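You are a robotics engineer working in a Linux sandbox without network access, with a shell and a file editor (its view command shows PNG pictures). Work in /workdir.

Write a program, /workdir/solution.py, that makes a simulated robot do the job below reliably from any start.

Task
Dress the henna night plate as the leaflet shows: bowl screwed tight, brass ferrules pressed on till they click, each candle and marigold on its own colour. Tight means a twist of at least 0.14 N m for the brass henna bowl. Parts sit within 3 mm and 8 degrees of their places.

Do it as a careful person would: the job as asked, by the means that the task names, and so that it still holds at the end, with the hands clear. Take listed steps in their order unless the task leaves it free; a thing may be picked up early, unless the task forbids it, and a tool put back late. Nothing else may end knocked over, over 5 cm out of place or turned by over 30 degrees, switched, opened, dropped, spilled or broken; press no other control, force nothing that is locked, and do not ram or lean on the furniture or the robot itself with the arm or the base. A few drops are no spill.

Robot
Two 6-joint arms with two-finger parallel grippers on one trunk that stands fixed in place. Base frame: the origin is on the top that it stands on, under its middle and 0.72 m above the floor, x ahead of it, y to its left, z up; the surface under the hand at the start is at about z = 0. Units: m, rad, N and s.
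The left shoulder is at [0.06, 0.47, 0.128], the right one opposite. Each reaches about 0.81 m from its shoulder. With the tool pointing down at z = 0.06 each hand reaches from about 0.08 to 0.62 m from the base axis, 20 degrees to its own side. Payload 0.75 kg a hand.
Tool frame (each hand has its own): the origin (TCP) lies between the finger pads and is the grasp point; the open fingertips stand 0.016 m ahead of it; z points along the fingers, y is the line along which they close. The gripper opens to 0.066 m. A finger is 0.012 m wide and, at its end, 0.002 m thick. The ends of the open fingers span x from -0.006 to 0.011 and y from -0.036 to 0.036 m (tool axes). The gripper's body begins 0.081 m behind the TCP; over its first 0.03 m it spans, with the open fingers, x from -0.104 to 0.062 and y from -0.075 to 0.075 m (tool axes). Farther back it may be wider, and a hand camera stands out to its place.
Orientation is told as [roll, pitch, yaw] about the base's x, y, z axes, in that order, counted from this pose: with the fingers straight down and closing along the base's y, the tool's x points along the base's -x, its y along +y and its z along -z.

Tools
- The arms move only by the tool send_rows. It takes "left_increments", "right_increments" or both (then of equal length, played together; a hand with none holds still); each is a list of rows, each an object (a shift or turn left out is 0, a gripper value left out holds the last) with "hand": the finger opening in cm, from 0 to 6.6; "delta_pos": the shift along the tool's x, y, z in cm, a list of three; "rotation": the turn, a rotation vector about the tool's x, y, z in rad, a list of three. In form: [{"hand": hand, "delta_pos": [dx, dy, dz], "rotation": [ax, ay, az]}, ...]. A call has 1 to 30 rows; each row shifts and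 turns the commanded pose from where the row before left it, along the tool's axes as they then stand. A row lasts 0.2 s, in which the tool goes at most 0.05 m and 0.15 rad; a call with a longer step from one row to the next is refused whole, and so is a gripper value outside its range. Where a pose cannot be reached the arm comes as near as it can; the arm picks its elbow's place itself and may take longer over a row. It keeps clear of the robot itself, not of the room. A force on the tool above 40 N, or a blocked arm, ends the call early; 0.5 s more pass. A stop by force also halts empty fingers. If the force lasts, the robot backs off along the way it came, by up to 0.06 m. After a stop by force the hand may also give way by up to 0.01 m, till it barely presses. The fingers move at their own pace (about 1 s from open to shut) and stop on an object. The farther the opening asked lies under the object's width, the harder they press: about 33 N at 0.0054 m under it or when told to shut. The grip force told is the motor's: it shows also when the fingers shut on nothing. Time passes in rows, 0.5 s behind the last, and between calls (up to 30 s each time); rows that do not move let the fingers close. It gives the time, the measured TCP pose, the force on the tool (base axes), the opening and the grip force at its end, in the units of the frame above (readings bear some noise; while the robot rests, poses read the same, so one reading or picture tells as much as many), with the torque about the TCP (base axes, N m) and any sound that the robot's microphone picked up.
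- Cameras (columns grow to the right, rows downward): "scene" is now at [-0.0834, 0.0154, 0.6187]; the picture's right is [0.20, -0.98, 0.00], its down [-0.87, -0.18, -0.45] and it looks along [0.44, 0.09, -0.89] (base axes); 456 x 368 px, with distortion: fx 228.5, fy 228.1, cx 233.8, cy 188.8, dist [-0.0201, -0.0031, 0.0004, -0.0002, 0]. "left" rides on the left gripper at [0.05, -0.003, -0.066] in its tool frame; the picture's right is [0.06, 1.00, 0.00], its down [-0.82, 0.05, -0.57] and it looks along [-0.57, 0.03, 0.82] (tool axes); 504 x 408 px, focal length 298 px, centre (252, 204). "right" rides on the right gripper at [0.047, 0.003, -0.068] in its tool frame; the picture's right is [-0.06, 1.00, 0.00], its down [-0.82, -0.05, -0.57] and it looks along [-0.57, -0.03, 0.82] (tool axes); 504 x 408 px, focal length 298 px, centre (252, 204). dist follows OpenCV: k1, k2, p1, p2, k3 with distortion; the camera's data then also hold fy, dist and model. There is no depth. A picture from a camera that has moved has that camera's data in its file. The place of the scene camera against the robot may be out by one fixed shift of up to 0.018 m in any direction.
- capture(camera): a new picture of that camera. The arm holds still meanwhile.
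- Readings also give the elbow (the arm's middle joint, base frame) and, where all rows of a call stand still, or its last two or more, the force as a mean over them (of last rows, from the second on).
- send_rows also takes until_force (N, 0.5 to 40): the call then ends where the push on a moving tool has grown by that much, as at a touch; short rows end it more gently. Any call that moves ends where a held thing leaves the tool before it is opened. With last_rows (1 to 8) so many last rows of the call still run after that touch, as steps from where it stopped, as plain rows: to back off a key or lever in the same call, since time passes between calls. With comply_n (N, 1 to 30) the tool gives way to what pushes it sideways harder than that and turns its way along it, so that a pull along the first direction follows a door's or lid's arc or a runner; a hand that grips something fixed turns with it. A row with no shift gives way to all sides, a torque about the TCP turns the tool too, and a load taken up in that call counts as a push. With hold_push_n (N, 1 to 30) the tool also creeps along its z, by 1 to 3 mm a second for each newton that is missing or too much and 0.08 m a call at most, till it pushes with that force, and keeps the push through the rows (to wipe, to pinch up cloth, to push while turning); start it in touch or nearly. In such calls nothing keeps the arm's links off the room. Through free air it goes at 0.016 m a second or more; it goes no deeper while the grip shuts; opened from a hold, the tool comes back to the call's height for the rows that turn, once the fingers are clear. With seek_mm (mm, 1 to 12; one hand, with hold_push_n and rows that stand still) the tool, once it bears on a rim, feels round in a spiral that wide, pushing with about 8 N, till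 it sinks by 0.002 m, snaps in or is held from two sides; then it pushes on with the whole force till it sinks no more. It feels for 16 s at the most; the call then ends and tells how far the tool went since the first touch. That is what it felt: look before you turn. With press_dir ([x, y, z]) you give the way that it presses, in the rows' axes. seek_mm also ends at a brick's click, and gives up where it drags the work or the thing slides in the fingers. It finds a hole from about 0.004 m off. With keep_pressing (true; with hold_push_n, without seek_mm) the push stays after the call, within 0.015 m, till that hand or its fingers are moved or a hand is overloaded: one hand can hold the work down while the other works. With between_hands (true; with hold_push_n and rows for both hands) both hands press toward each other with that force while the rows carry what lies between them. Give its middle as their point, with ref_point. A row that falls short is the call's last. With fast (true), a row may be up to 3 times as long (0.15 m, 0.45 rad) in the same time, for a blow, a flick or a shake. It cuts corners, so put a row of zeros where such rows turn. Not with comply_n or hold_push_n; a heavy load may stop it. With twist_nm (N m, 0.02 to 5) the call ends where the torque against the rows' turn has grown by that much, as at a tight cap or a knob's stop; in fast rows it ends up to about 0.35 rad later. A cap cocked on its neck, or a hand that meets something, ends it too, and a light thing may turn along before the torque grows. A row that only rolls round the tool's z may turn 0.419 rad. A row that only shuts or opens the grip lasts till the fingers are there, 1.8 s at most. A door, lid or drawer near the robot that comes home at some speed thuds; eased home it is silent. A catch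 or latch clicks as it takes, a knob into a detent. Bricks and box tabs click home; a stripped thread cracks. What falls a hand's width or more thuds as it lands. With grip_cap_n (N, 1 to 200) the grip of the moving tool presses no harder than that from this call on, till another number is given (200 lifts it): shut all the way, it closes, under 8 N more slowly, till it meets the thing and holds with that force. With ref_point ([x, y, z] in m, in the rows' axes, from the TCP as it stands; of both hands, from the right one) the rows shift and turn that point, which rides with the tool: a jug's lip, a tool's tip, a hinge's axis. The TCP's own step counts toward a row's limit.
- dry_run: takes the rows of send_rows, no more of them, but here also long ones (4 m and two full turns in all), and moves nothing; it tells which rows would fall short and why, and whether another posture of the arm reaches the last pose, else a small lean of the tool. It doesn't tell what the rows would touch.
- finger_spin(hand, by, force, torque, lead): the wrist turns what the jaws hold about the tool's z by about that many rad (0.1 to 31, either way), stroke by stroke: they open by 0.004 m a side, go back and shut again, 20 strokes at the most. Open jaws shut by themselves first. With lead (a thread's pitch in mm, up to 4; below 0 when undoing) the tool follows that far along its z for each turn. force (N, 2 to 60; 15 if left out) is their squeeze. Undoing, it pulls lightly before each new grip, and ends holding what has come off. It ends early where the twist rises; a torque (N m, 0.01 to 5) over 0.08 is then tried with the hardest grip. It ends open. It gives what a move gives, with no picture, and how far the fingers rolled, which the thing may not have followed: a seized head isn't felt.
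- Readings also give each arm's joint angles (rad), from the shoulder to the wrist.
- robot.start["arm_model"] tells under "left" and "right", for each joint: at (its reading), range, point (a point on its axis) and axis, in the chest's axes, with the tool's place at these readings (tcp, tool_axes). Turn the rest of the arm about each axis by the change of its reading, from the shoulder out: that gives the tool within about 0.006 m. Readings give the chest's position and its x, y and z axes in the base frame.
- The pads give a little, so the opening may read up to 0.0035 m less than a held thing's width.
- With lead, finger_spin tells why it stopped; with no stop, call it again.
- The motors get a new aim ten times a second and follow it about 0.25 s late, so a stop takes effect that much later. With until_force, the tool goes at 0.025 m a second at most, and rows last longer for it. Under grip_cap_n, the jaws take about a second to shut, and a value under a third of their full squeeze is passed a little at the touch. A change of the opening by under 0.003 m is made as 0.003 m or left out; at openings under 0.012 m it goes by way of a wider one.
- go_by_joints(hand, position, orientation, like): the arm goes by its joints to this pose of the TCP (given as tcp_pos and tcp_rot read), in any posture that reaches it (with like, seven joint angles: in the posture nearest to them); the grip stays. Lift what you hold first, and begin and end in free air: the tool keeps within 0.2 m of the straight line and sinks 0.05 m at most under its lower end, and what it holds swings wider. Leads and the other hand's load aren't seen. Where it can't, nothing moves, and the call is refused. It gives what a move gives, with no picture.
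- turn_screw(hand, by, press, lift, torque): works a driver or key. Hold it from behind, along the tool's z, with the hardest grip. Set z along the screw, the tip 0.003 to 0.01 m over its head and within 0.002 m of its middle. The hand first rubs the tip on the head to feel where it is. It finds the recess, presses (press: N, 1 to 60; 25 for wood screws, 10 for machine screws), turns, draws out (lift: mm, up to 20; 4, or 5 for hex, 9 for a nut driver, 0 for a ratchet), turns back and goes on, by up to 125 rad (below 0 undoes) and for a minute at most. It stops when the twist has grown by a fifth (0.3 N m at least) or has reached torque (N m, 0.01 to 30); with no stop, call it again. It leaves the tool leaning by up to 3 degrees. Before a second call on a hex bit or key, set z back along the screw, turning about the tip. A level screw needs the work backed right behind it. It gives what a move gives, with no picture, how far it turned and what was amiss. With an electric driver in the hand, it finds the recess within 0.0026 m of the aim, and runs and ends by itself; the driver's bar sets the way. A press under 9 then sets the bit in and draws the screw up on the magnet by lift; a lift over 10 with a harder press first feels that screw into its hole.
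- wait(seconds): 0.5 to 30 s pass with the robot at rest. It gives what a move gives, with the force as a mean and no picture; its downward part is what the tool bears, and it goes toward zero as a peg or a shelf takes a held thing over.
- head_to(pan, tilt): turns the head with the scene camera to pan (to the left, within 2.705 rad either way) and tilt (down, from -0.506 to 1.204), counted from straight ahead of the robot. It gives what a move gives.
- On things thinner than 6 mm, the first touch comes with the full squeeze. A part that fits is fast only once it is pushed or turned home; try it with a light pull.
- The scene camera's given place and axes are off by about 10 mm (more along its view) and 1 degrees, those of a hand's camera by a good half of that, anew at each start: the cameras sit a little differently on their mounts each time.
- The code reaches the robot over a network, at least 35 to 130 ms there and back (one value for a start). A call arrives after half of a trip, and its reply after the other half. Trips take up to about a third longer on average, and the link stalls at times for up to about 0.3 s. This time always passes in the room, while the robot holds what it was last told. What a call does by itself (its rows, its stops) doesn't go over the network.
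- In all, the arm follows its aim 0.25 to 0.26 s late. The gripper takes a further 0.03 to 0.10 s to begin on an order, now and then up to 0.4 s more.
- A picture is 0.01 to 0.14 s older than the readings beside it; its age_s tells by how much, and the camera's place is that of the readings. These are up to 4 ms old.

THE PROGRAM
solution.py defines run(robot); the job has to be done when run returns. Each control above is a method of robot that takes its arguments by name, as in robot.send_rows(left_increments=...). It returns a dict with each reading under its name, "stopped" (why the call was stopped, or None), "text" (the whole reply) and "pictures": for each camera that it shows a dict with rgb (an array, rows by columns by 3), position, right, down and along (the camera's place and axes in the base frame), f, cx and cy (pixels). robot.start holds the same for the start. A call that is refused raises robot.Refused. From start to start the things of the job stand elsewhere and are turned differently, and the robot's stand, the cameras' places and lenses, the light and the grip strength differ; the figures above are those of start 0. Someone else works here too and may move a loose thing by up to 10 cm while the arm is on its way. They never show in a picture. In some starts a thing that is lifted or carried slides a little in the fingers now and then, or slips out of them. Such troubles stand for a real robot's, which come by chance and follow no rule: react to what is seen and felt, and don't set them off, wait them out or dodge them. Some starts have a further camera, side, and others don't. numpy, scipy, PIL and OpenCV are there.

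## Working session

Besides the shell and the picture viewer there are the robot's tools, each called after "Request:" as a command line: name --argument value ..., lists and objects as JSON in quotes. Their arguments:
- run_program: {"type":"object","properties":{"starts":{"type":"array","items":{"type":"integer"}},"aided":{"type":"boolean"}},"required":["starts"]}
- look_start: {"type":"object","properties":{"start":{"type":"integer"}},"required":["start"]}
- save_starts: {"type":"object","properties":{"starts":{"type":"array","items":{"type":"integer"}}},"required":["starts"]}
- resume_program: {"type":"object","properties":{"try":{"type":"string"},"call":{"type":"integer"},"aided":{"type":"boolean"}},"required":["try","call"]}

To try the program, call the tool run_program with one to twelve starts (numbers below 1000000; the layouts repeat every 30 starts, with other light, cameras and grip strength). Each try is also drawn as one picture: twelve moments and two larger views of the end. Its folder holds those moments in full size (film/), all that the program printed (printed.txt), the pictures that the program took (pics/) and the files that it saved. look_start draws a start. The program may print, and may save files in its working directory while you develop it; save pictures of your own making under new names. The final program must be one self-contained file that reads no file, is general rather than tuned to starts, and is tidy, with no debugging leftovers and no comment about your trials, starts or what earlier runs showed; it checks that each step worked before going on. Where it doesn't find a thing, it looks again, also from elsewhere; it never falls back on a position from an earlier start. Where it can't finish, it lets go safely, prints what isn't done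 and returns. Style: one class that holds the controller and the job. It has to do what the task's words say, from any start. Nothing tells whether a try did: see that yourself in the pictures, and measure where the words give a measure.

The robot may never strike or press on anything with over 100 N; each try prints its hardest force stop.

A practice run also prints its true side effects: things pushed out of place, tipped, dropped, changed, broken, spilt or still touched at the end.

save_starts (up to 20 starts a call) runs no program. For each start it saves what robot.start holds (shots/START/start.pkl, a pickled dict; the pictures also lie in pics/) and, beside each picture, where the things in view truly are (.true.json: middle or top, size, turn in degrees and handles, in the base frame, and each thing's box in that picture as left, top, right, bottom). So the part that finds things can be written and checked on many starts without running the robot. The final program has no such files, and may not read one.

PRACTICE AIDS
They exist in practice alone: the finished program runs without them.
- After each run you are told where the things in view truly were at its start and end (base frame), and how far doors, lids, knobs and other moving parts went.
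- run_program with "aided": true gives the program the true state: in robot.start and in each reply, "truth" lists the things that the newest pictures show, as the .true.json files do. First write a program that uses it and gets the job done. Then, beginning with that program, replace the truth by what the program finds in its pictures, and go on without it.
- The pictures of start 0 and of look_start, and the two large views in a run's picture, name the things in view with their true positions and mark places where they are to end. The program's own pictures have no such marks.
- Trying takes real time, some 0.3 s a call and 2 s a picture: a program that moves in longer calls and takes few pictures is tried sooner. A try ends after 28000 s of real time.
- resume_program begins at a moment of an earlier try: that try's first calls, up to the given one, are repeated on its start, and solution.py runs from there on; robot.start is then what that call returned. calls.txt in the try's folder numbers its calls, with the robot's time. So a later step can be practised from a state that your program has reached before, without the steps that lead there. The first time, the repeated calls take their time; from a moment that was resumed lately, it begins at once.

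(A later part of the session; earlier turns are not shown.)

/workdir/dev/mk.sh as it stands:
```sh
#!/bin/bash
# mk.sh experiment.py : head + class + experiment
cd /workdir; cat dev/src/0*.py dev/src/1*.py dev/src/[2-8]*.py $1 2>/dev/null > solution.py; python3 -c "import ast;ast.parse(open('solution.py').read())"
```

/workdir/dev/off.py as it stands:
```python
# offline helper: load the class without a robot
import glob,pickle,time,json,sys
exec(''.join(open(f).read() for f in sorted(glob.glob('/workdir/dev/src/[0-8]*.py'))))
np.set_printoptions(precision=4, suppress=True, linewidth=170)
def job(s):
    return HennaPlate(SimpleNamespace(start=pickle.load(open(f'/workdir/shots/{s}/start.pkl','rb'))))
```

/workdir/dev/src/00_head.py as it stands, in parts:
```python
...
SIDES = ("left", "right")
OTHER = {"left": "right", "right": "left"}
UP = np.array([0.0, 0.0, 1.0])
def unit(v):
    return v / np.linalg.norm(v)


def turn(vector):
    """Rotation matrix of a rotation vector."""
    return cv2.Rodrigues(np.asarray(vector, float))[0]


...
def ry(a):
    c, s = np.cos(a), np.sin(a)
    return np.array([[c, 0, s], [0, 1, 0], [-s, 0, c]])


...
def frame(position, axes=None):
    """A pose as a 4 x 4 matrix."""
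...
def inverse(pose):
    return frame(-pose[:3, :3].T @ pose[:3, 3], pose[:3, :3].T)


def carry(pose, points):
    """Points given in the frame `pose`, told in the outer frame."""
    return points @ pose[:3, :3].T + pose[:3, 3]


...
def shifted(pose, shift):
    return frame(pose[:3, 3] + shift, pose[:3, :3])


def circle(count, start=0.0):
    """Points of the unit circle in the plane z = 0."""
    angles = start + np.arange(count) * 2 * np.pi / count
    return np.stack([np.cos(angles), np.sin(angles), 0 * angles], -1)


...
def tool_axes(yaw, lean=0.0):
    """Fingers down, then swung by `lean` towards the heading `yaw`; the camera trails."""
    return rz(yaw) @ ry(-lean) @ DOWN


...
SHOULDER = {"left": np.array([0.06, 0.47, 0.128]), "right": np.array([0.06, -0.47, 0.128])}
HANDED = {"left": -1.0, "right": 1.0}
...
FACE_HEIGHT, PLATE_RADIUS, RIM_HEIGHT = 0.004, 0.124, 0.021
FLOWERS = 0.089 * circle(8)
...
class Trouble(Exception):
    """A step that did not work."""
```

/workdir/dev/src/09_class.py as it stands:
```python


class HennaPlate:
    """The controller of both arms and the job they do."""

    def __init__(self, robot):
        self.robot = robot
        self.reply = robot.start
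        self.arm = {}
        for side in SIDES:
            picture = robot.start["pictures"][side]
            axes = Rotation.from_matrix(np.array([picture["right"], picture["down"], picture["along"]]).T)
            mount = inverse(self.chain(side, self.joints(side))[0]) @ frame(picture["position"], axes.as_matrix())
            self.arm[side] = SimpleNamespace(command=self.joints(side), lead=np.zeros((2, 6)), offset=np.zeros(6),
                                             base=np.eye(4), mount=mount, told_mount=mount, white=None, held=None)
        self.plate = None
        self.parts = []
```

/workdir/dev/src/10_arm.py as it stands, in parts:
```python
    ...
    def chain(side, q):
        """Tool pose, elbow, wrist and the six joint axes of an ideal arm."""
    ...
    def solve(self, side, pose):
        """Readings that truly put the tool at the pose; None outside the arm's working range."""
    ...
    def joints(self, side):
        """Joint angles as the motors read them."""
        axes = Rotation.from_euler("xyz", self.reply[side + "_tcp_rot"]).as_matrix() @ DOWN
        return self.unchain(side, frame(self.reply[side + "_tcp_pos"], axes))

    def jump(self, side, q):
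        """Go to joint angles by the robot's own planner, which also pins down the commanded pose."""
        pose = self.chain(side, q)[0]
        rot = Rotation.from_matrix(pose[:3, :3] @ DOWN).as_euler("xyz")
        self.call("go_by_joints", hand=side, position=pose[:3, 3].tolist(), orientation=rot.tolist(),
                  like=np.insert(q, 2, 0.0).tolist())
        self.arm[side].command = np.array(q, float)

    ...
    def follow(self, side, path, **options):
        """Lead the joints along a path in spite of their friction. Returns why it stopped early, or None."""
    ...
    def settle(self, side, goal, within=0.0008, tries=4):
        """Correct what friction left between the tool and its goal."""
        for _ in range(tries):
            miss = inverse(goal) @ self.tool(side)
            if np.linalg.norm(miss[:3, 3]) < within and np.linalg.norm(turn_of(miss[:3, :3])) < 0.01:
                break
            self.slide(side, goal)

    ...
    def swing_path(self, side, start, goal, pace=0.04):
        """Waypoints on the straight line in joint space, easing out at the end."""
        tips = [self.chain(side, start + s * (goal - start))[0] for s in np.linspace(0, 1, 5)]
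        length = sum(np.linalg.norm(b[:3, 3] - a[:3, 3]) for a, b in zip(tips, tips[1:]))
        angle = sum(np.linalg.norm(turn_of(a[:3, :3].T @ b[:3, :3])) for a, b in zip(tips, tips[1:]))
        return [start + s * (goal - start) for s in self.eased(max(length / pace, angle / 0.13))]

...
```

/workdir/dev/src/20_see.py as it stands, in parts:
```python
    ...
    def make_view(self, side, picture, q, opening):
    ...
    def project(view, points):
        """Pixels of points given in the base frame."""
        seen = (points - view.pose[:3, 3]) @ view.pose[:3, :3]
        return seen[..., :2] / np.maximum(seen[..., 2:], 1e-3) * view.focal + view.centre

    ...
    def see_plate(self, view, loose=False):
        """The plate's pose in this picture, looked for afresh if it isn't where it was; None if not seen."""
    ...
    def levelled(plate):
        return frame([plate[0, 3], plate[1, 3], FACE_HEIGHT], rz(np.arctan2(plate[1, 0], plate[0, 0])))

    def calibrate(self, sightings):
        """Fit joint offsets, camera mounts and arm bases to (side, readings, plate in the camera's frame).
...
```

View /workdir/dev/a.png

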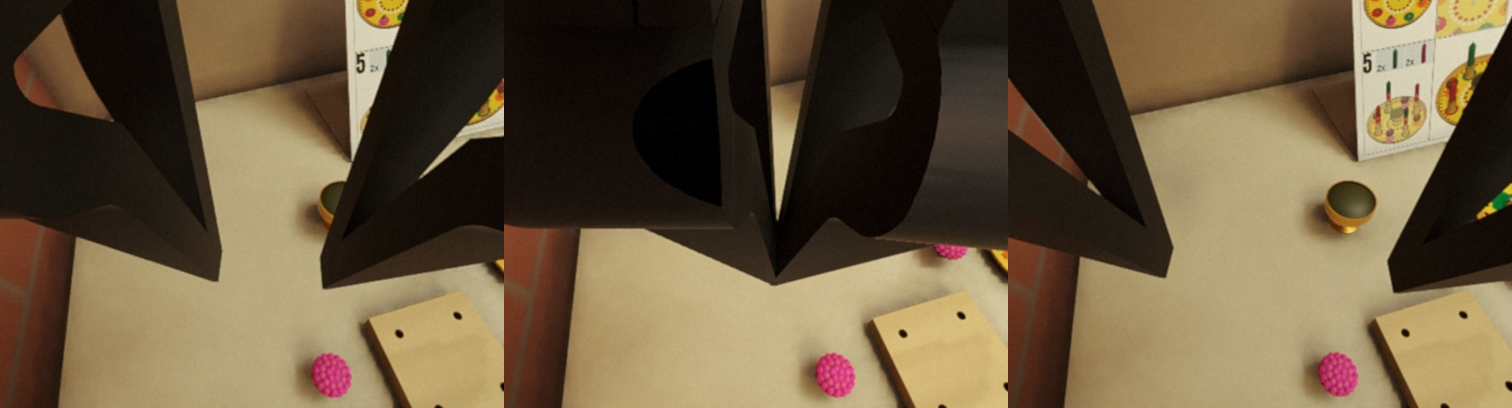

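```bash
cd /workdir; cat > dev/src/30_room.py <<'E'

    # ------------------------------------------------------------------ keeping clear

    def body(self, side, q, opening=OPEN, load=None):
        """Balls (x, y, z, radius) that fill the arm and what it holds."""
        arm = self.arm[side]
        tool, elbow, wrist, _ = self.chain(side, q + arm.offset)
        fingers = [FINGER * [1, s, 1, 1] + [0, s * opening / 2, 0, 0] for s in (-1, 1)]
        balls = np.concatenate(fingers + [GRIPPER] + ([] if load is None else [load]))
        forearm = [np.r_[wrist + s * (elbow - wrist), 0.04] for s in np.linspace(0, 1, 7)]
        balls = np.concatenate([np.c_[carry(tool, balls[:, :3]), balls[:, 3]], forearm])
        return np.c_[carry(arm.base, balls[:, :3]), balls[:, 3]]

    def room(self, side, without=None):
        """What this arm has to keep clear of: rings (x, y, radius, half width, top), boxes and balls."""
        rings, boxes = list(FIXED_RINGS), list(FIXED_BOXES) + list(self.boxes.values())
        if self.plate is not None:
            rings.append((*self.plate[:2, 3], PLATE_RADIUS - 0.005, 0.006, RIM_HEIGHT))
            rings += [(*place[:2], 0, 0.007, RIM_HEIGHT) for place in carry(self.plate, FLOWERS[::2])]
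        other = OTHER[side]
        balls = [MAST, self.body(other, self.joints(other))]
        balls += [self.part_balls(part.kind, part.pose) for part in self.parts if part is not without]
        return SimpleNamespace(rings=np.array(rings), boxes=[(inverse(pose), half) for pose, half in boxes],
                               balls=np.concatenate(balls))

    @staticmethod
    def gaps(room, balls):
        """Each ball's distance from the nearest thing in the room, the table left aside."""
        def outside(overs):
            return np.linalg.norm(np.maximum(overs, 0), axis=-1) + np.minimum(overs.max(-1), 0)

        points, rings = balls[:, None, :3], room.rings
        across = np.abs(np.linalg.norm(points[..., :2] - rings[:, :2], axis=2) - rings[:, 2]) - rings[:, 3]
        gap = outside(np.stack([across, points[..., 2] - rings[:, 4]], -1)).min(1)
        gap = np.minimum(gap, (np.linalg.norm(points - room.balls[:, :3], axis=2) - room.balls[:, 3]).min(1))
        for into, half in room.boxes:
            gap = np.minimum(gap, outside(np.abs(carry(into, balls[:, :3])) - half))
        return gap - balls[:, 3]

    def clearance(self, room, side, q, opening=OPEN, load=None):
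        balls = self.body(side, q, opening, load)
        return min(self.gaps(room, balls).min(), (balls[:, 2] - balls[:, 3]).min())

    def route(self, side, goal, opening, load=None, margin=0.02):
        """Corners, in joint space, of a free way from here to the goal."""
        room, start = self.room(side), self.joints(side)
        ends = [max(self.clearance(room, side, q, opening, load) - 0.003, -0.01) for q in (start, goal)]
        tips = [self.tool(side, q)[:3, 3] for q in (start, goal)]

        def free(a, b):
            steps = int(np.abs((b - a) * [0.6, 0.6, 0.5, 0.25, 0.25, 0.12]).sum() / 0.02) + 2
            for s in sorted(np.linspace(0, 1, steps + 1)[1:], key=lambda s: abs(s - 0.5)):
                q = a + s * (b - a)
                tip = self.tool(side, q)[:3, 3]
                need = min([margin] + [end + 0.2 * np.linalg.norm(tip - at) for end, at in zip(ends, tips)])
                if self.clearance(room, side, q, opening, load) < need:
                    return False
            return True

        def raised(q, height):
            pose = self.tool(side, q)
            inward = unit((SHOULDER[side] - pose[:3, 3]) * [1, 1, 0])
            tries = (self.solve(side, shifted(pose, height * UP + pull * inward)) for pull in (0, 0.02, 0.05, 0.1, -0.05))
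            return next((x for x in tries if x is not None), q)

        if free(start, goal):
            return [start, goal]
        for height in (0.05, 0.1, 0.16):
            a, b = (raised(q, max(height + max(t[2] for t in tips) - tip[2], 0)) for q, tip in zip((start, goal), tips))
            if not (free(start, a) and free(b, goal)):
                continue
            if free(a, b):
                return [start, a, b, goal]
            for x, y in ((0.28, 0.3), (0.28, 0.15), (0.33, 0.0)):
                via = self.solve(side, frame([x, -HANDED[side] * y, 0.1 + height], tool_axes(HANDED[side] * 0.7)))
                for roll in () if via is None else (a[5], b[5], (a[5] + b[5]) / 2):
                    via[5] = roll
                    if free(a, via) and free(via, b):
                        return [start, a, via, b, goal]
        raise Trouble("no free way for the arm")

    def travel(self, side, goal):
        """Take the arm round everything to the joint angles `goal`."""
        held = self.arm[side].held
        load = None if held is None else self.part_balls(held.kind, held.in_hand)
        corners = self.route(side, goal, self.reply[side + "_opening"], load)
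        pace = 0.04 if held is None else 0.03
        stopped = self.follow(side, [q for a, b in zip(corners, corners[1:]) for q in self.swing_path(side, a, b, pace)])
        if stopped:
            raise Trouble(stopped)

    def park(self, side):
        rest = self.solve(side, frame([0.28, -HANDED[side] * 0.42, 0.24], tool_axes(0.0)))
        if np.abs(self.joints(side) - rest).max() > 0.1:
            self.travel(side, rest)

    def aim(self, side, target, axes, distance, sight=(-0.33, 0.0, 0.94)):
        """The tool's pose that shows the target, from that far off, below the fingers in the picture."""
        return frame(target - axes @ (distance * np.array(sight) + self.arm[side].mount[:3, 3]), axes)

    # ------------------------------------------------------------------ getting ready

    def first_sight(self):
        """Find the plate before the arms are calibrated."""
        for side, x, y in (("left", 0.29, 0.06), ("right", 0.29, 0.04), ("left", 0.2, 0.16), ("right", 0.36, -0.04)):
            self.park(OTHER[side])
            self.travel(side, self.solve(side, self.aim(side, np.array([x, y, 0]), tool_axes(HANDED[side] * 0.6, -0.2), 0.36)))
            plate = self.see_plate(self.look(side), loose=True)
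            if plate is not None:
                self.plate = self.levelled(plate)
                return
        raise Trouble("the plate is nowhere to be seen")

    def sight_plate(self, side, count=9):
        """Look at the plate in well spread postures; returns the sightings that `calibrate` takes."""
        self.park(OTHER[side])
        room, postures = self.room(side), []
        for yaw in HANDED[side] * 0.9 + np.linspace(-2.2, 2.2, 7):
            for tilt in np.r_[0.45 * circle(8), [[0, 0, 0]]]:
                for distance in (0.22, 0.34):
                    axes = turn(tilt) @ tool_axes(yaw, -0.1)
                    q = self.solve(side, self.aim(side, self.plate[:3, 3], axes, distance))
                    if q is not None and q[2] > 0.6 and self.clearance(room, side, q) > 0.03:
                        postures.append(q)
        scaled = np.array(postures) * [2, 2, 2, 1.5, 1.5, 0.5]
        chosen = [int(np.argmax(scaled[:, 2]))]
        while len(chosen) < count:
            chosen.append(int(np.linalg.norm(scaled[:, None] - scaled[chosen], axis=2).min(1).argmax()))
        sightings = []
        for q in sorted((postures[i] for i in chosen), key=lambda q: q[5]):
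            self.travel(side, q)
            view = self.look(side)
            plate = self.see_plate(view, loose=True)
            if plate is not None and view.dots >= 30:
                sightings.append((side, view.q, inverse(view.pose) @ plate))
        return sightings

    def get_ready(self):
        """Find the plate and calibrate both arms on it."""
        for side in SIDES:
            self.jump(side, self.solve(side, frame([0.28, -HANDED[side] * 0.42, 0.24], tool_axes(0.0))))
        for _ in range(3):
            self.first_sight()
            sightings = self.sight_plate("left") + self.sight_plate("right")
            if min(sum(s[0] == side for s in sightings) for side in SIDES) >= 6 and self.calibrate(sightings).max() < 0.0015:
                return
        raise Trouble("the arms could not be calibrated on the plate")
E
cat > dev/src/02_geo.py <<'E'

# The hand as balls (x, y, z, radius) in the tool's frame; a finger's y counts from its pad.
OPEN = 0.066
FINGER = np.array([[0.004, 0.002, 0.011, 0.005], [0.003, 0.004, 0.0, 0.007], [0.002, 0.007, -0.015, 0.01],
                   [0.0, 0.012, -0.035, 0.015], [0.0, 0.018, -0.06, 0.022]])
GRIPPER = np.array([[x, y, -0.1, 0.02] for x in (-0.02, 0.015) for y in (-0.058, -0.03, 0, 0.03, 0.058)]
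                   + [[x, y, z, 0.014] for x, z in ((-0.094, -0.108), (-0.07, -0.098)) for y in (-0.011, 0.011)]
                   + [[0.05, 0, -0.075, 0.016], [0, 0, -0.14, 0.04], [-0.05, 0, -0.125, 0.03]])

# The robot's mast and arm bases, and the walls.
MAST = np.array([[-0.2 * z, 0.0, z, 0.04] for z in np.arange(0.06, 0.5, 0.04)])
FIXED_RINGS = [(0.0, 0.0, 0.0, 0.05, 0.07), (0.06, 0.47, 0.0, 0.11, 0.16), (0.06, -0.47, 0.0, 0.11, 0.16)]
FIXED_BOXES = [(frame([1.2, 0.0, 0.0]), np.array([0.5, 2, 2])), (frame([0.0, 1.16, 0.0]), np.array([2, 0.5, 2]))]
# Until the table has been surveyed, the hands stay out of where things may stand.
UNSURVEYED = {"table": (frame([0.3, 0.0, 0.0]), np.array([0.6, 1.0, 0.085])),
              "leaflet": (frame([0.71, 0.08, 0.0], ry(0.35)), np.array([0.2, 0.36, 0.36]))}
E
sed -i 's/        self.parts = \[\]/        self.parts = []\n        self.boxes = dict(UNSURVEYED)/' dev/src/09_class.py
cat > dev/dbg.py <<'E'

import pickle, time, traceback
np.set_printoptions(precision=4, suppress=True, linewidth=200)
class Dbg(HennaPlate):
    """development wrapper: logs pictures and calls"""
    def __init__(s,robot):
        s.views=[]; s.tag=''; s.out=open('dbg.txt','w'); s.ncall=0; s.truth=robot.start.get('truth')
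        super().__init__(robot)
    def say(s,*a): print('#%d t%.0f'%(s.ncall,s.reply['t']),*a,file=s.out,flush=True)
    def call(s,name,**k):
        s.ncall+=1; r=super().call(name,**k)
        extra=[l for l in r['text'].split('\n') if not l.startswith(('t:','left_','right_','chest','head','left joints','right joints'))]
        if extra: s.say('TEXT',name,extra)
        return r
    def look(s,side):
        s.ncall+=1; r=s.robot.capture(camera=side); p=r['pictures'][side]; s.truth=r.get('truth')
        a=s.arm[side]
        s.views.append(dict(n=s.ncall,tag=s.tag,side=side,pic={k:p[k] for k in('f','cx','cy')},png=cv2.imencode('.png',np.asarray(p['rgb']))[1],q=s.joints(side),opening=s.reply[side+'_opening'],truth=s.truth,other=s.joints(OTHER[side]),held=None if a.held is None else (a.held.kind,a.held.in_hand.copy()),plate=s.plate))
        return s.make_view(side,p,s.joints(side),s.reply[side+'_opening'])
    def dump(s):
        for a in s.arm.values(): a.held=None
        pickle.dump(dict(views=s.views,arm=s.arm,plate=s.plate),open('log.pkl','wb'))
    def state(s,side,tag=''):
        T=s.tool(side); r=s.reply
        s.say(tag,side[0],np.round(1000*T[:3,3],1),'z',np.round(T[:3,2],3),'F',r[side+'_force'],'M',r[side+'_moment'],'op',r[side+'_opening'],r[side+'_grasp_force'],r['stopped'] or '')
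def guarded(f):
    def run(robot):
        j=Dbg(robot)
        try: f(j)
        except Exception: j.say(traceback.format_exc()); print('EXC',traceback.format_exc()[-300:])
        finally: j.dump()
    return run
E
sed -i 's#\[2-8\]\*.py \$1#[2-8]*.py dev/dbg.py $1#' dev/mk.sh
cat >> dev/off.py <<'E'
def load(path):
    import re
    s=int(re.search(r'start(\d+)',path).group(1)); j=job(s%30); D=pickle.load(open(path+'/log.pkl','rb')); j.arm=D['arm']; j.plate=D['plate']
    def view(d):
        v=j.make_view(d['side'],dict(d['pic'],rgb=cv2.imdecode(d['png'],1)),d['q'],d['opening']); v.d=d; v.raw=cv2.imdecode(d['png'],1)[:,:,::-1].copy(); return v
    return j,D['views'],view
def sheet(ims,cols,out='/workdir/dev/a.png',scale=1):
    ims=[cv2.resize(i,None,fx=scale,fy=scale,interpolation=cv2.INTER_AREA if scale<1 else cv2.INTER_CUBIC) for i in ims]
    while len(ims)%cols: ims.append(ims[0]*0)
    cv2.imwrite(out,np.vstack([np.hstack(ims[i:i+cols]) for i in range(0,len(ims),cols)]))
E
cat > dev/e5.py <<'E'
@guarded
def run(j):
    j.get_ready(); j.say('ready',j.plate[:3,3])
    def go(s,T,tag):
        q=j.solve(s,T)
        if q is None: j.say('unreachable',tag); return
        try: j.travel(s,q)
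        except Trouble as e: j.say(tag,e); return
        j.settle(s,T); j.state(s,tag); j.tag=tag; j.look(s)
    # left gripper seen by the right camera
    go('right',j.aim('right',np.array([0.3,0.08,0.17]),tool_axes(1.57,0.95),0.3,(-0.45,0,0.89)),'x')
    for yaw in (0,-1.57):
        j.travel('left',j.solve('left',frame([0.3,0.1,0.12],tool_axes(yaw)))); j.tag='grip'; j.look('right')
    j.park('left')
    go('right',j.aim('right',np.array([0.0,0.0,0.12]),tool_axes(1.9,0.7),0.33,(-0.45,0,0.89)),'mast')
    go('right',j.aim('right',np.array([0.6,-0.1,0.1]),tool_axes(1.0,0.6),0.36,(-0.45,0,0.89)),'leaf')
    j.boxes['table']=(frame([0.415,-0.225,0]),np.array([0.055,0.055,0.08]))
    for yaw,lean,d in ((0,0.5,0.1),(0.0,0.0,0.1),(1.57,0.0,0.1),(1.57,0.5,0.1),(3.0,-0.1,0.13),(0.8,0.3,0.1)):
        go('right',j.aim('right',np.array([0.139,-0.102,0.013]),tool_axes(yaw+0.785,lean),d,(-0.5,0,0.866)),'fer')
    for yaw,lean,d in ((0.0,0.6,0.14),(1.57,0.6,0.14),(0.7,0.0,0.15)):
        go('right',j.aim('right',np.array([0.385,-0.255,0.05]),tool_axes(yaw,lean),d,(-0.5,0,0.866)),'can')
    j.park('right')
    j.boxes['table']=(frame([0.27,0.27,0]),np.array([0.07,0.15,0.04]))
    for yaw,lean,d in ((0.0,0.7,0.12),(-1.2,0.7,0.12),(0,0.0,0.12),(-1.0,0.3,0.12)):
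        go('left',j.aim('left',np.array([0.435,0.299,0.03]),tool_axes(yaw,lean),d,(-0.5,0,0.866)),'bowl')
    for yaw,lean,d in ((-1.5,0.75,0.11),(-2.2,0.7,0.11),(-1.5,0.3,0.11),(-0.6,0.0,0.11)):
        go('left',j.aim('left',np.array([0.036,0.092,0.02]),tool_axes(yaw,lean),d,(-0.5,0,0.866)),'mari')
    j.boxes['table']=(frame([0.27,0.27,0]),np.array([0.07,0.15,0.03]))
    for yaw,lean,d in ((-1.5,0.75,0.11),(-0.5,0.75,0.11),(-1.5,0.3,0.11),(-0.6,0.0,0.11)):
        go('left',j.aim('left',np.array([0.281,0.379,0.02]),tool_axes(yaw+0.8,lean),d,(-0.5,0,0.866)),'mari')
E
dev/mk.sh dev/e5.py
```

```text
(no output)
```

Request:
run_program --starts '[0]'

```text
start 0: the program ran to its end; ended at 3 s after 2 calls; force stops 0; side effects: none; picture: runs/008_start0/film.png
truly, at the start (base frame, m): henna night plate middle [0.331, 0.043, 0.011], turned -94.0 degrees; candle middle [0.385, -0.195, 0.039], turned 180.0 degrees; plastic marigold middle [0.036, 0.092, 0.018], turned -154.0 degrees; candle middle [0.445, -0.195, 0.039], turned 180.0 degrees; plastic marigold middle [0.361, 0.214, 0.018], turned 175.0 degrees; candle middle [0.385, -0.255, 0.039], turned 180.0 degrees; plastic marigold middle [0.185, 0.327, 0.018], turned 64.0 degrees; candle middle [0.445, -0.255, 0.039], turned 180.0 degrees; plastic marigold middle [0.281, 0.379, 0.018], turned 12.0 degrees; brass henna bowl middle [0.435, 0.299, 0.025], turned 15.0 degrees; candle ferrule middle [0.139, -0.102, 0.013], turned -135.0 degrees; candle ferrule middle [0.576, -0.224, 0.013], turned 172.0 degrees; candle ferrule middle [0.314, -0.164, 0.013], turned -8.0 degrees; candle ferrule middle [0.045, -0.084, 0.013], turned 168.0 degrees; leaflet middle [0.613, 0.029, 0.133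], turned -91.0 degrees; lac bangle middle [0.32, -0.445, 0.006], turned -90.0 degrees
truly, at the end (base frame, m): henna night plate middle [0.331, 0.043, 0.011], turned -94.0 degrees; candle middle [0.385, -0.195, 0.039], turned 180.0 degrees; plastic marigold middle [0.036, 0.092, 0.018], turned -154.0 degrees; candle middle [0.445, -0.195, 0.039], turned 180.0 degrees; plastic marigold middle [0.361, 0.214, 0.018], turned 175.0 degrees; candle middle [0.385, -0.255, 0.039], turned 180.0 degrees; plastic marigold middle [0.185, 0.327, 0.018], turned 64.0 degrees; candle middle [0.445, -0.255, 0.039], turned 180.0 degrees; plastic marigold middle [0.281, 0.379, 0.018], turned 12.0 degrees; brass henna bowl middle [0.435, 0.299, 0.025], turned 15.0 degrees; candle ferrule middle [0.139, -0.102, 0.013], turned -135.0 degrees; candle ferrule middle [0.576, -0.224, 0.013], turned 172.0 degrees; candle ferrule middle [0.314, -0.164, 0.013], turned -8.0 degrees; candle ferrule middle [0.045, -0.084, 0.013], turned 168.0 degrees; lac bangle middle [0.32, -0.445, 0.006], turned -90.0 degrees; lac bangle middle [0.225, -0.445, 0.006], turned -90.0 degrees
EXC  line 529, in clearance
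    balls = self.body(side, q, opening, load)
  File "solution.py", line 495, in body
    tool, elbow, wrist, _ = self.chain(side, q + arm.offset)
                                             ~~^~~~~~~~~~~~
TypeError: unsupported operand type(s) for +: 'NoneType' and 'float'
```

```bash
cd /workdir; d=$(ls -d runs/*/ | tail -1); cut -c1-150 $d/dbg.txt; python3 - <<E
exec(open('dev/off.py').read())
j,V,view=load('$d'); ims=[]
for i,d in enumerate(V):
    if d['tag'] in('','x'): continue
    v=view(d); im=v.raw
    if d['tag']=='grip':
        for b in j.body('left',d['other']):
            c=j.project(v,b[:3]); r=b[3]*v.focal/((b[:3]-v.pose[:3,3])@v.pose[:3,2]); cv2.circle(im,tuple(c.astype(int)),int(abs(r)),(0,255,0),1)
    if d['tag']=='mast':
        for b in MAST:
            c=j.project(v,b[:3]); r=b[3]*v.focal/((b[:3]-v.pose[:3,3])@v.pose[:3,2]); cv2.circle(im,tuple(c.astype(int)),int(abs(r)),(0,255,0),1)
    im=im[::-1,::-1].copy(); cv2.putText(im,str(i),(5,20),0,0.7,(255,255,0),2); ims.append(im)
sheet(ims,5,scale=0.75)
E
```

```text
#2 t3 Traceback (most recent call last):
  File "solution.py", line 664, in run
    try: f(j)
         ~^^^
  File "solution.py", line 670, in run
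    j.get_ready(); j.say('ready',j.plate[:3,3])
    ~~~~~~~~~~~^^
  File "solution.py", line 631, in get_ready
    self.first_sight()
    ~~~~~~~~~~~~~~~~^^
  File "solution.py", line 595, in first_sight
    self.travel(side, self.solve(side, self.aim(side, np.array([x, y, 0]), tool_axes(HANDED[side] * 0.6, -0.2), 0.36)))
    ~~~~~~~~~~~^^^^^^^^^^^^^^^^^^^^^^^^^^^^^^^^^^^^^^^^^^^^^^^^^^^^^^^^^^^^^^^^^^^^^^^^^^^^^^^^^^^^^^^^^^^^^^^^^^^^^^^^
  File "solution.py", line 574, in travel
    corners = self.route(side, goal, self.reply[side + "_opening"], load)
  File "solution.py", line 535, in route
    ends = [max(self.clearance(room, side, q, opening, load) - 0.003, -0.01) for q in (start, goal)]
                ~~~~~~~~~~~~~~^^^^^^^^^^^^^^^^^^^^^^^^^^^^^^
  File "solution.py", line 529, in clearance
    balls = self.body(side, q, opening, load)
  File "solution.py", line 495, in body
    tool, elbow, wrist, _ = self.chain(side, q + arm.offset)
                                             ~~^~~~~~~~~~~~
TypeError: unsupported operand type(s) for +: 'NoneType' and 'float'
Traceback (most recent call last):
  File "<stdin>", line 13, in <module>
  File "<string>", line 16, in sheet
ValueError: need at least one array to concatenate
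```

View /workdir/dev/a.png

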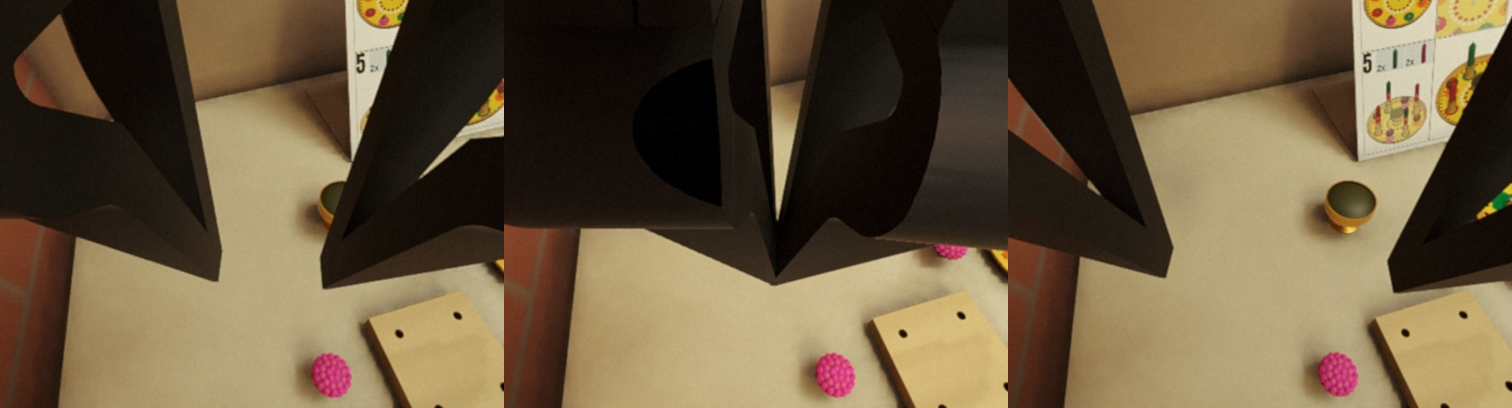

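```bash
cd /workdir; ls dev dev/src runs; cat dev/mk.sh; cat dev/src/00_head.py dev/src/01_col.py dev/src/02_geo.py dev/src/09_class.py
```

```text
dev:
a.png
arm0.pkl
arm1.pkl
arm3.pkl
b.png
base.py
c1.py
c2.py
cal0.pkl
cal1.pkl
cal3.pkl
dbg.py
e1.py
e2.py
e3.py
e4.py
e5.py
k1.py
k2.py
kin.py
l1.py
m0.png
m1.png
m2.png
mk.sh
mont.py
off.py
p6
pm.py
pnp.py
pnp6.pkl
s0_left.png
s0_right.png
s0_scene.png
src
t1.py
t2.py

dev/src:
00_head.py
01_col.py
02_geo.py
09_class.py
10_arm.py
20_see.py
30_room.py

runs:
002_start1
004_start0
005_start0
006_start0
007_start0
007_start1
007_start3
008_start0
#!/bin/bash
# mk.sh experiment.py : head + class + experiment
cd /workdir; cat dev/src/0*.py dev/src/1*.py dev/src/[2-8]*.py dev/dbg.py $1 2>/dev/null > solution.py; python3 -c "import ast;ast.parse(open('solution.py').read())"
"""Dress the henna night plate: bowl, ferrules, marigolds and candles, in the leaflet's order."""
from types import SimpleNamespace

import cv2
import numpy as np
from scipy.spatial.transform import Rotation

SIDES = ("left", "right")
OTHER = {"left": "right", "right": "left"}
UP = np.array([0.0, 0.0, 1.0])


def unit(v):
    return v / np.linalg.norm(v)


def turn(vector):
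    """Rotation matrix of a rotation vector."""
    return cv2.Rodrigues(np.asarray(vector, float))[0]


def turn_of(matrix):
    """Rotation vector of a rotation matrix."""
    return Rotation.from_matrix(matrix).as_rotvec()


def rx(a):
    c, s = np.cos(a), np.sin(a)
    return np.array([[1, 0, 0], [0, c, -s], [0, s, c]])


def ry(a):
    c, s = np.cos(a), np.sin(a)
    return np.array([[c, 0, s], [0, 1, 0], [-s, 0, c]])


def rz(a):
    c, s = np.cos(a), np.sin(a)
    return np.array([[c, -s, 0], [s, c, 0], [0, 0, 1]])


def frame(position, axes=None):
    """A pose as a 4 x 4 matrix."""
    pose = np.eye(4)
    pose[:3, 3] = position
    if axes is not None:
        pose[:3, :3] = axes
    return pose


def inverse(pose):
    return frame(-pose[:3, :3].T @ pose[:3, 3], pose[:3, :3].T)


def carry(pose, points):
    """Points given in the frame `pose`, told in the outer frame."""
    return points @ pose[:3, :3].T + pose[:3, 3]


def nudged(pose, change):
    """The pose shifted by change[:3] and turned by change[3:], both in its own axes."""
    return pose @ frame(change[:3], turn(change[3:]))


def shifted(pose, shift):
    return frame(pose[:3, 3] + shift, pose[:3, :3])


def circle(count, start=0.0):
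    """Points of the unit circle in the plane z = 0."""
    angles = start + np.arange(count) * 2 * np.pi / count
    return np.stack([np.cos(angles), np.sin(angles), 0 * angles], -1)


def fit(residuals, spread, rounds=4, soft=None):
    """Gauss-Newton about zero. `spread` is each unknown's prior; residuals beyond `soft` count less."""
    spread = np.asarray(spread, float)
    z = np.zeros(len(spread))
    for _ in range(rounds):
        r = residuals(z * spread)
        slope = np.array([(residuals((z + d) * spread) - r) * 1e4 for d in 1e-4 * np.eye(len(z))]).T
        weighted = slope.T if soft is None else slope.T / (1 + (r / soft) ** 2)
        z -= np.linalg.solve(weighted @ slope + np.eye(len(z)), weighted @ r + z)
    return z * spread


def tool_axes(yaw, lean=0.0):
    """Fingers down, then swung by `lean` towards the heading `yaw`; the camera trails."""
    return rz(yaw) @ ry(-lean) @ DOWN


# The arms: waist, shoulder, elbow, forearm roll, wrist, tool roll.
DOWN = np.diag([-1.0, 1.0, -1.0])
AHEAD = ry(-np.pi / 2) @ DOWN
SHOULDER = {"left": np.array([0.06, 0.47, 0.128]), "right": np.array([0.06, -0.47, 0.128])}
HANDED = {"left": -1.0, "right": 1.0}
UPPER_ARM, FOREARM, HAND = np.array([0.05955, 0.0, 0.3]), 0.3, 0.2
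JOINT_LOW = np.array([-2.9, -1.7, 0.42, -2.9, 0.2, -2.95])
JOINT_HIGH = np.array([2.9, 1.15, 3.0, 2.9, 2.12, 2.95])
# A joint rests short of its command: it sags under its load, and friction holds it back either way.
SAG = np.array([0.0, 0.0026, 0.0028, 0.02, 0.015, 0.0])
STICK = np.array([0.0035, 0.002, 0.002, 0.004, 0.0055, 0.0045])
STICK_PER_LOAD = np.array([0.0, 0.0016, 0.0025, 0.0, 0.0, 0.0])

# The plate, in its own frame: the origin is the middle of its painted face.
FACE_HEIGHT, PLATE_RADIUS, RIM_HEIGHT = 0.004, 0.124, 0.021
FLOWERS = 0.089 * circle(8)
FLOWER_COLOURS = ("orange", "red", "pink", "green") * 2
# Rings of painted dots: their middles, their radius, the channel that shows them, dark or bright.
DOT_RINGS = ((0.041 * circle(16), 0.0046, 1, -1), (0.052 * circle(24), 0.0048, 2, 1), (0.109 * circle(48), 0.0027, 1, -1))


class Trouble(Exception):
    """A step that did not work."""


# Hue from, hue to (degrees) and least saturation, with the table top counted as white.
HUES = {"yellow": (42, 75, 0.45), "green": (100, 190, 0.3), "pink": (285, 338, 0.3), "red": (340, 372, 0.5),
        "orange": (8, 30, 0.6), "brass": (22, 50, 0.5)}

# The hand as balls (x, y, z, radius) in the tool's frame; a finger's y counts from its pad.
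OPEN = 0.066
FINGER = np.array([[0.004, 0.002, 0.011, 0.005], [0.003, 0.004, 0.0, 0.007], [0.002, 0.007, -0.015, 0.01],
                   [0.0, 0.012, -0.035, 0.015], [0.0, 0.018, -0.06, 0.022]])
GRIPPER = np.array([[x, y, -0.1, 0.02] for x in (-0.02, 0.015) for y in (-0.058, -0.03, 0, 0.03, 0.058)]
                   + [[x, y, z, 0.014] for x, z in ((-0.094, -0.108), (-0.07, -0.098)) for y in (-0.011, 0.011)]
                   + [[0.05, 0, -0.075, 0.016], [0, 0, -0.14, 0.04], [-0.05, 0, -0.125, 0.03]])

# The robot's mast and arm bases, and the walls.
MAST = np.array([[-0.2 * z, 0.0, z, 0.04] for z in np.arange(0.06, 0.5, 0.04)])
FIXED_RINGS = [(0.0, 0.0, 0.0, 0.05, 0.07), (0.06, 0.47, 0.0, 0.11, 0.16), (0.06, -0.47, 0.0, 0.11, 0.16)]
FIXED_BOXES = [(frame([1.2, 0.0, 0.0]), np.array([0.5, 2, 2])), (frame([0.0, 1.16, 0.0]), np.array([2, 0.5, 2]))]
# Until the table has been surveyed, the hands stay out of where things may stand.
UNSURVEYED = {"table": (frame([0.3, 0.0, 0.0]), np.array([0.6, 1.0, 0.085])),
              "leaflet": (frame([0.71, 0.08, 0.0], ry(0.35)), np.array([0.2, 0.36, 0.36]))}


class HennaPlate:
    """The controller of both arms and the job they do."""

    def __init__(self, robot):
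        self.robot = robot
        self.reply = robot.start
        self.arm = {}
        for side in SIDES:
            picture = robot.start["pictures"][side]
            axes = Rotation.from_matrix(np.array([picture["right"], picture["down"], picture["along"]]).T)
            mount = inverse(self.chain(side, self.joints(side))[0]) @ frame(picture["position"], axes.as_matrix())
            self.arm[side] = SimpleNamespace(command=self.joints(side), lead=np.zeros((2, 6)), offset=np.zeros(6),
                                             base=np.eye(4), mount=mount, told_mount=mount, white=None, held=None)
        self.plate = None
        self.parts = []
        self.boxes = dict(UNSURVEYED)
```

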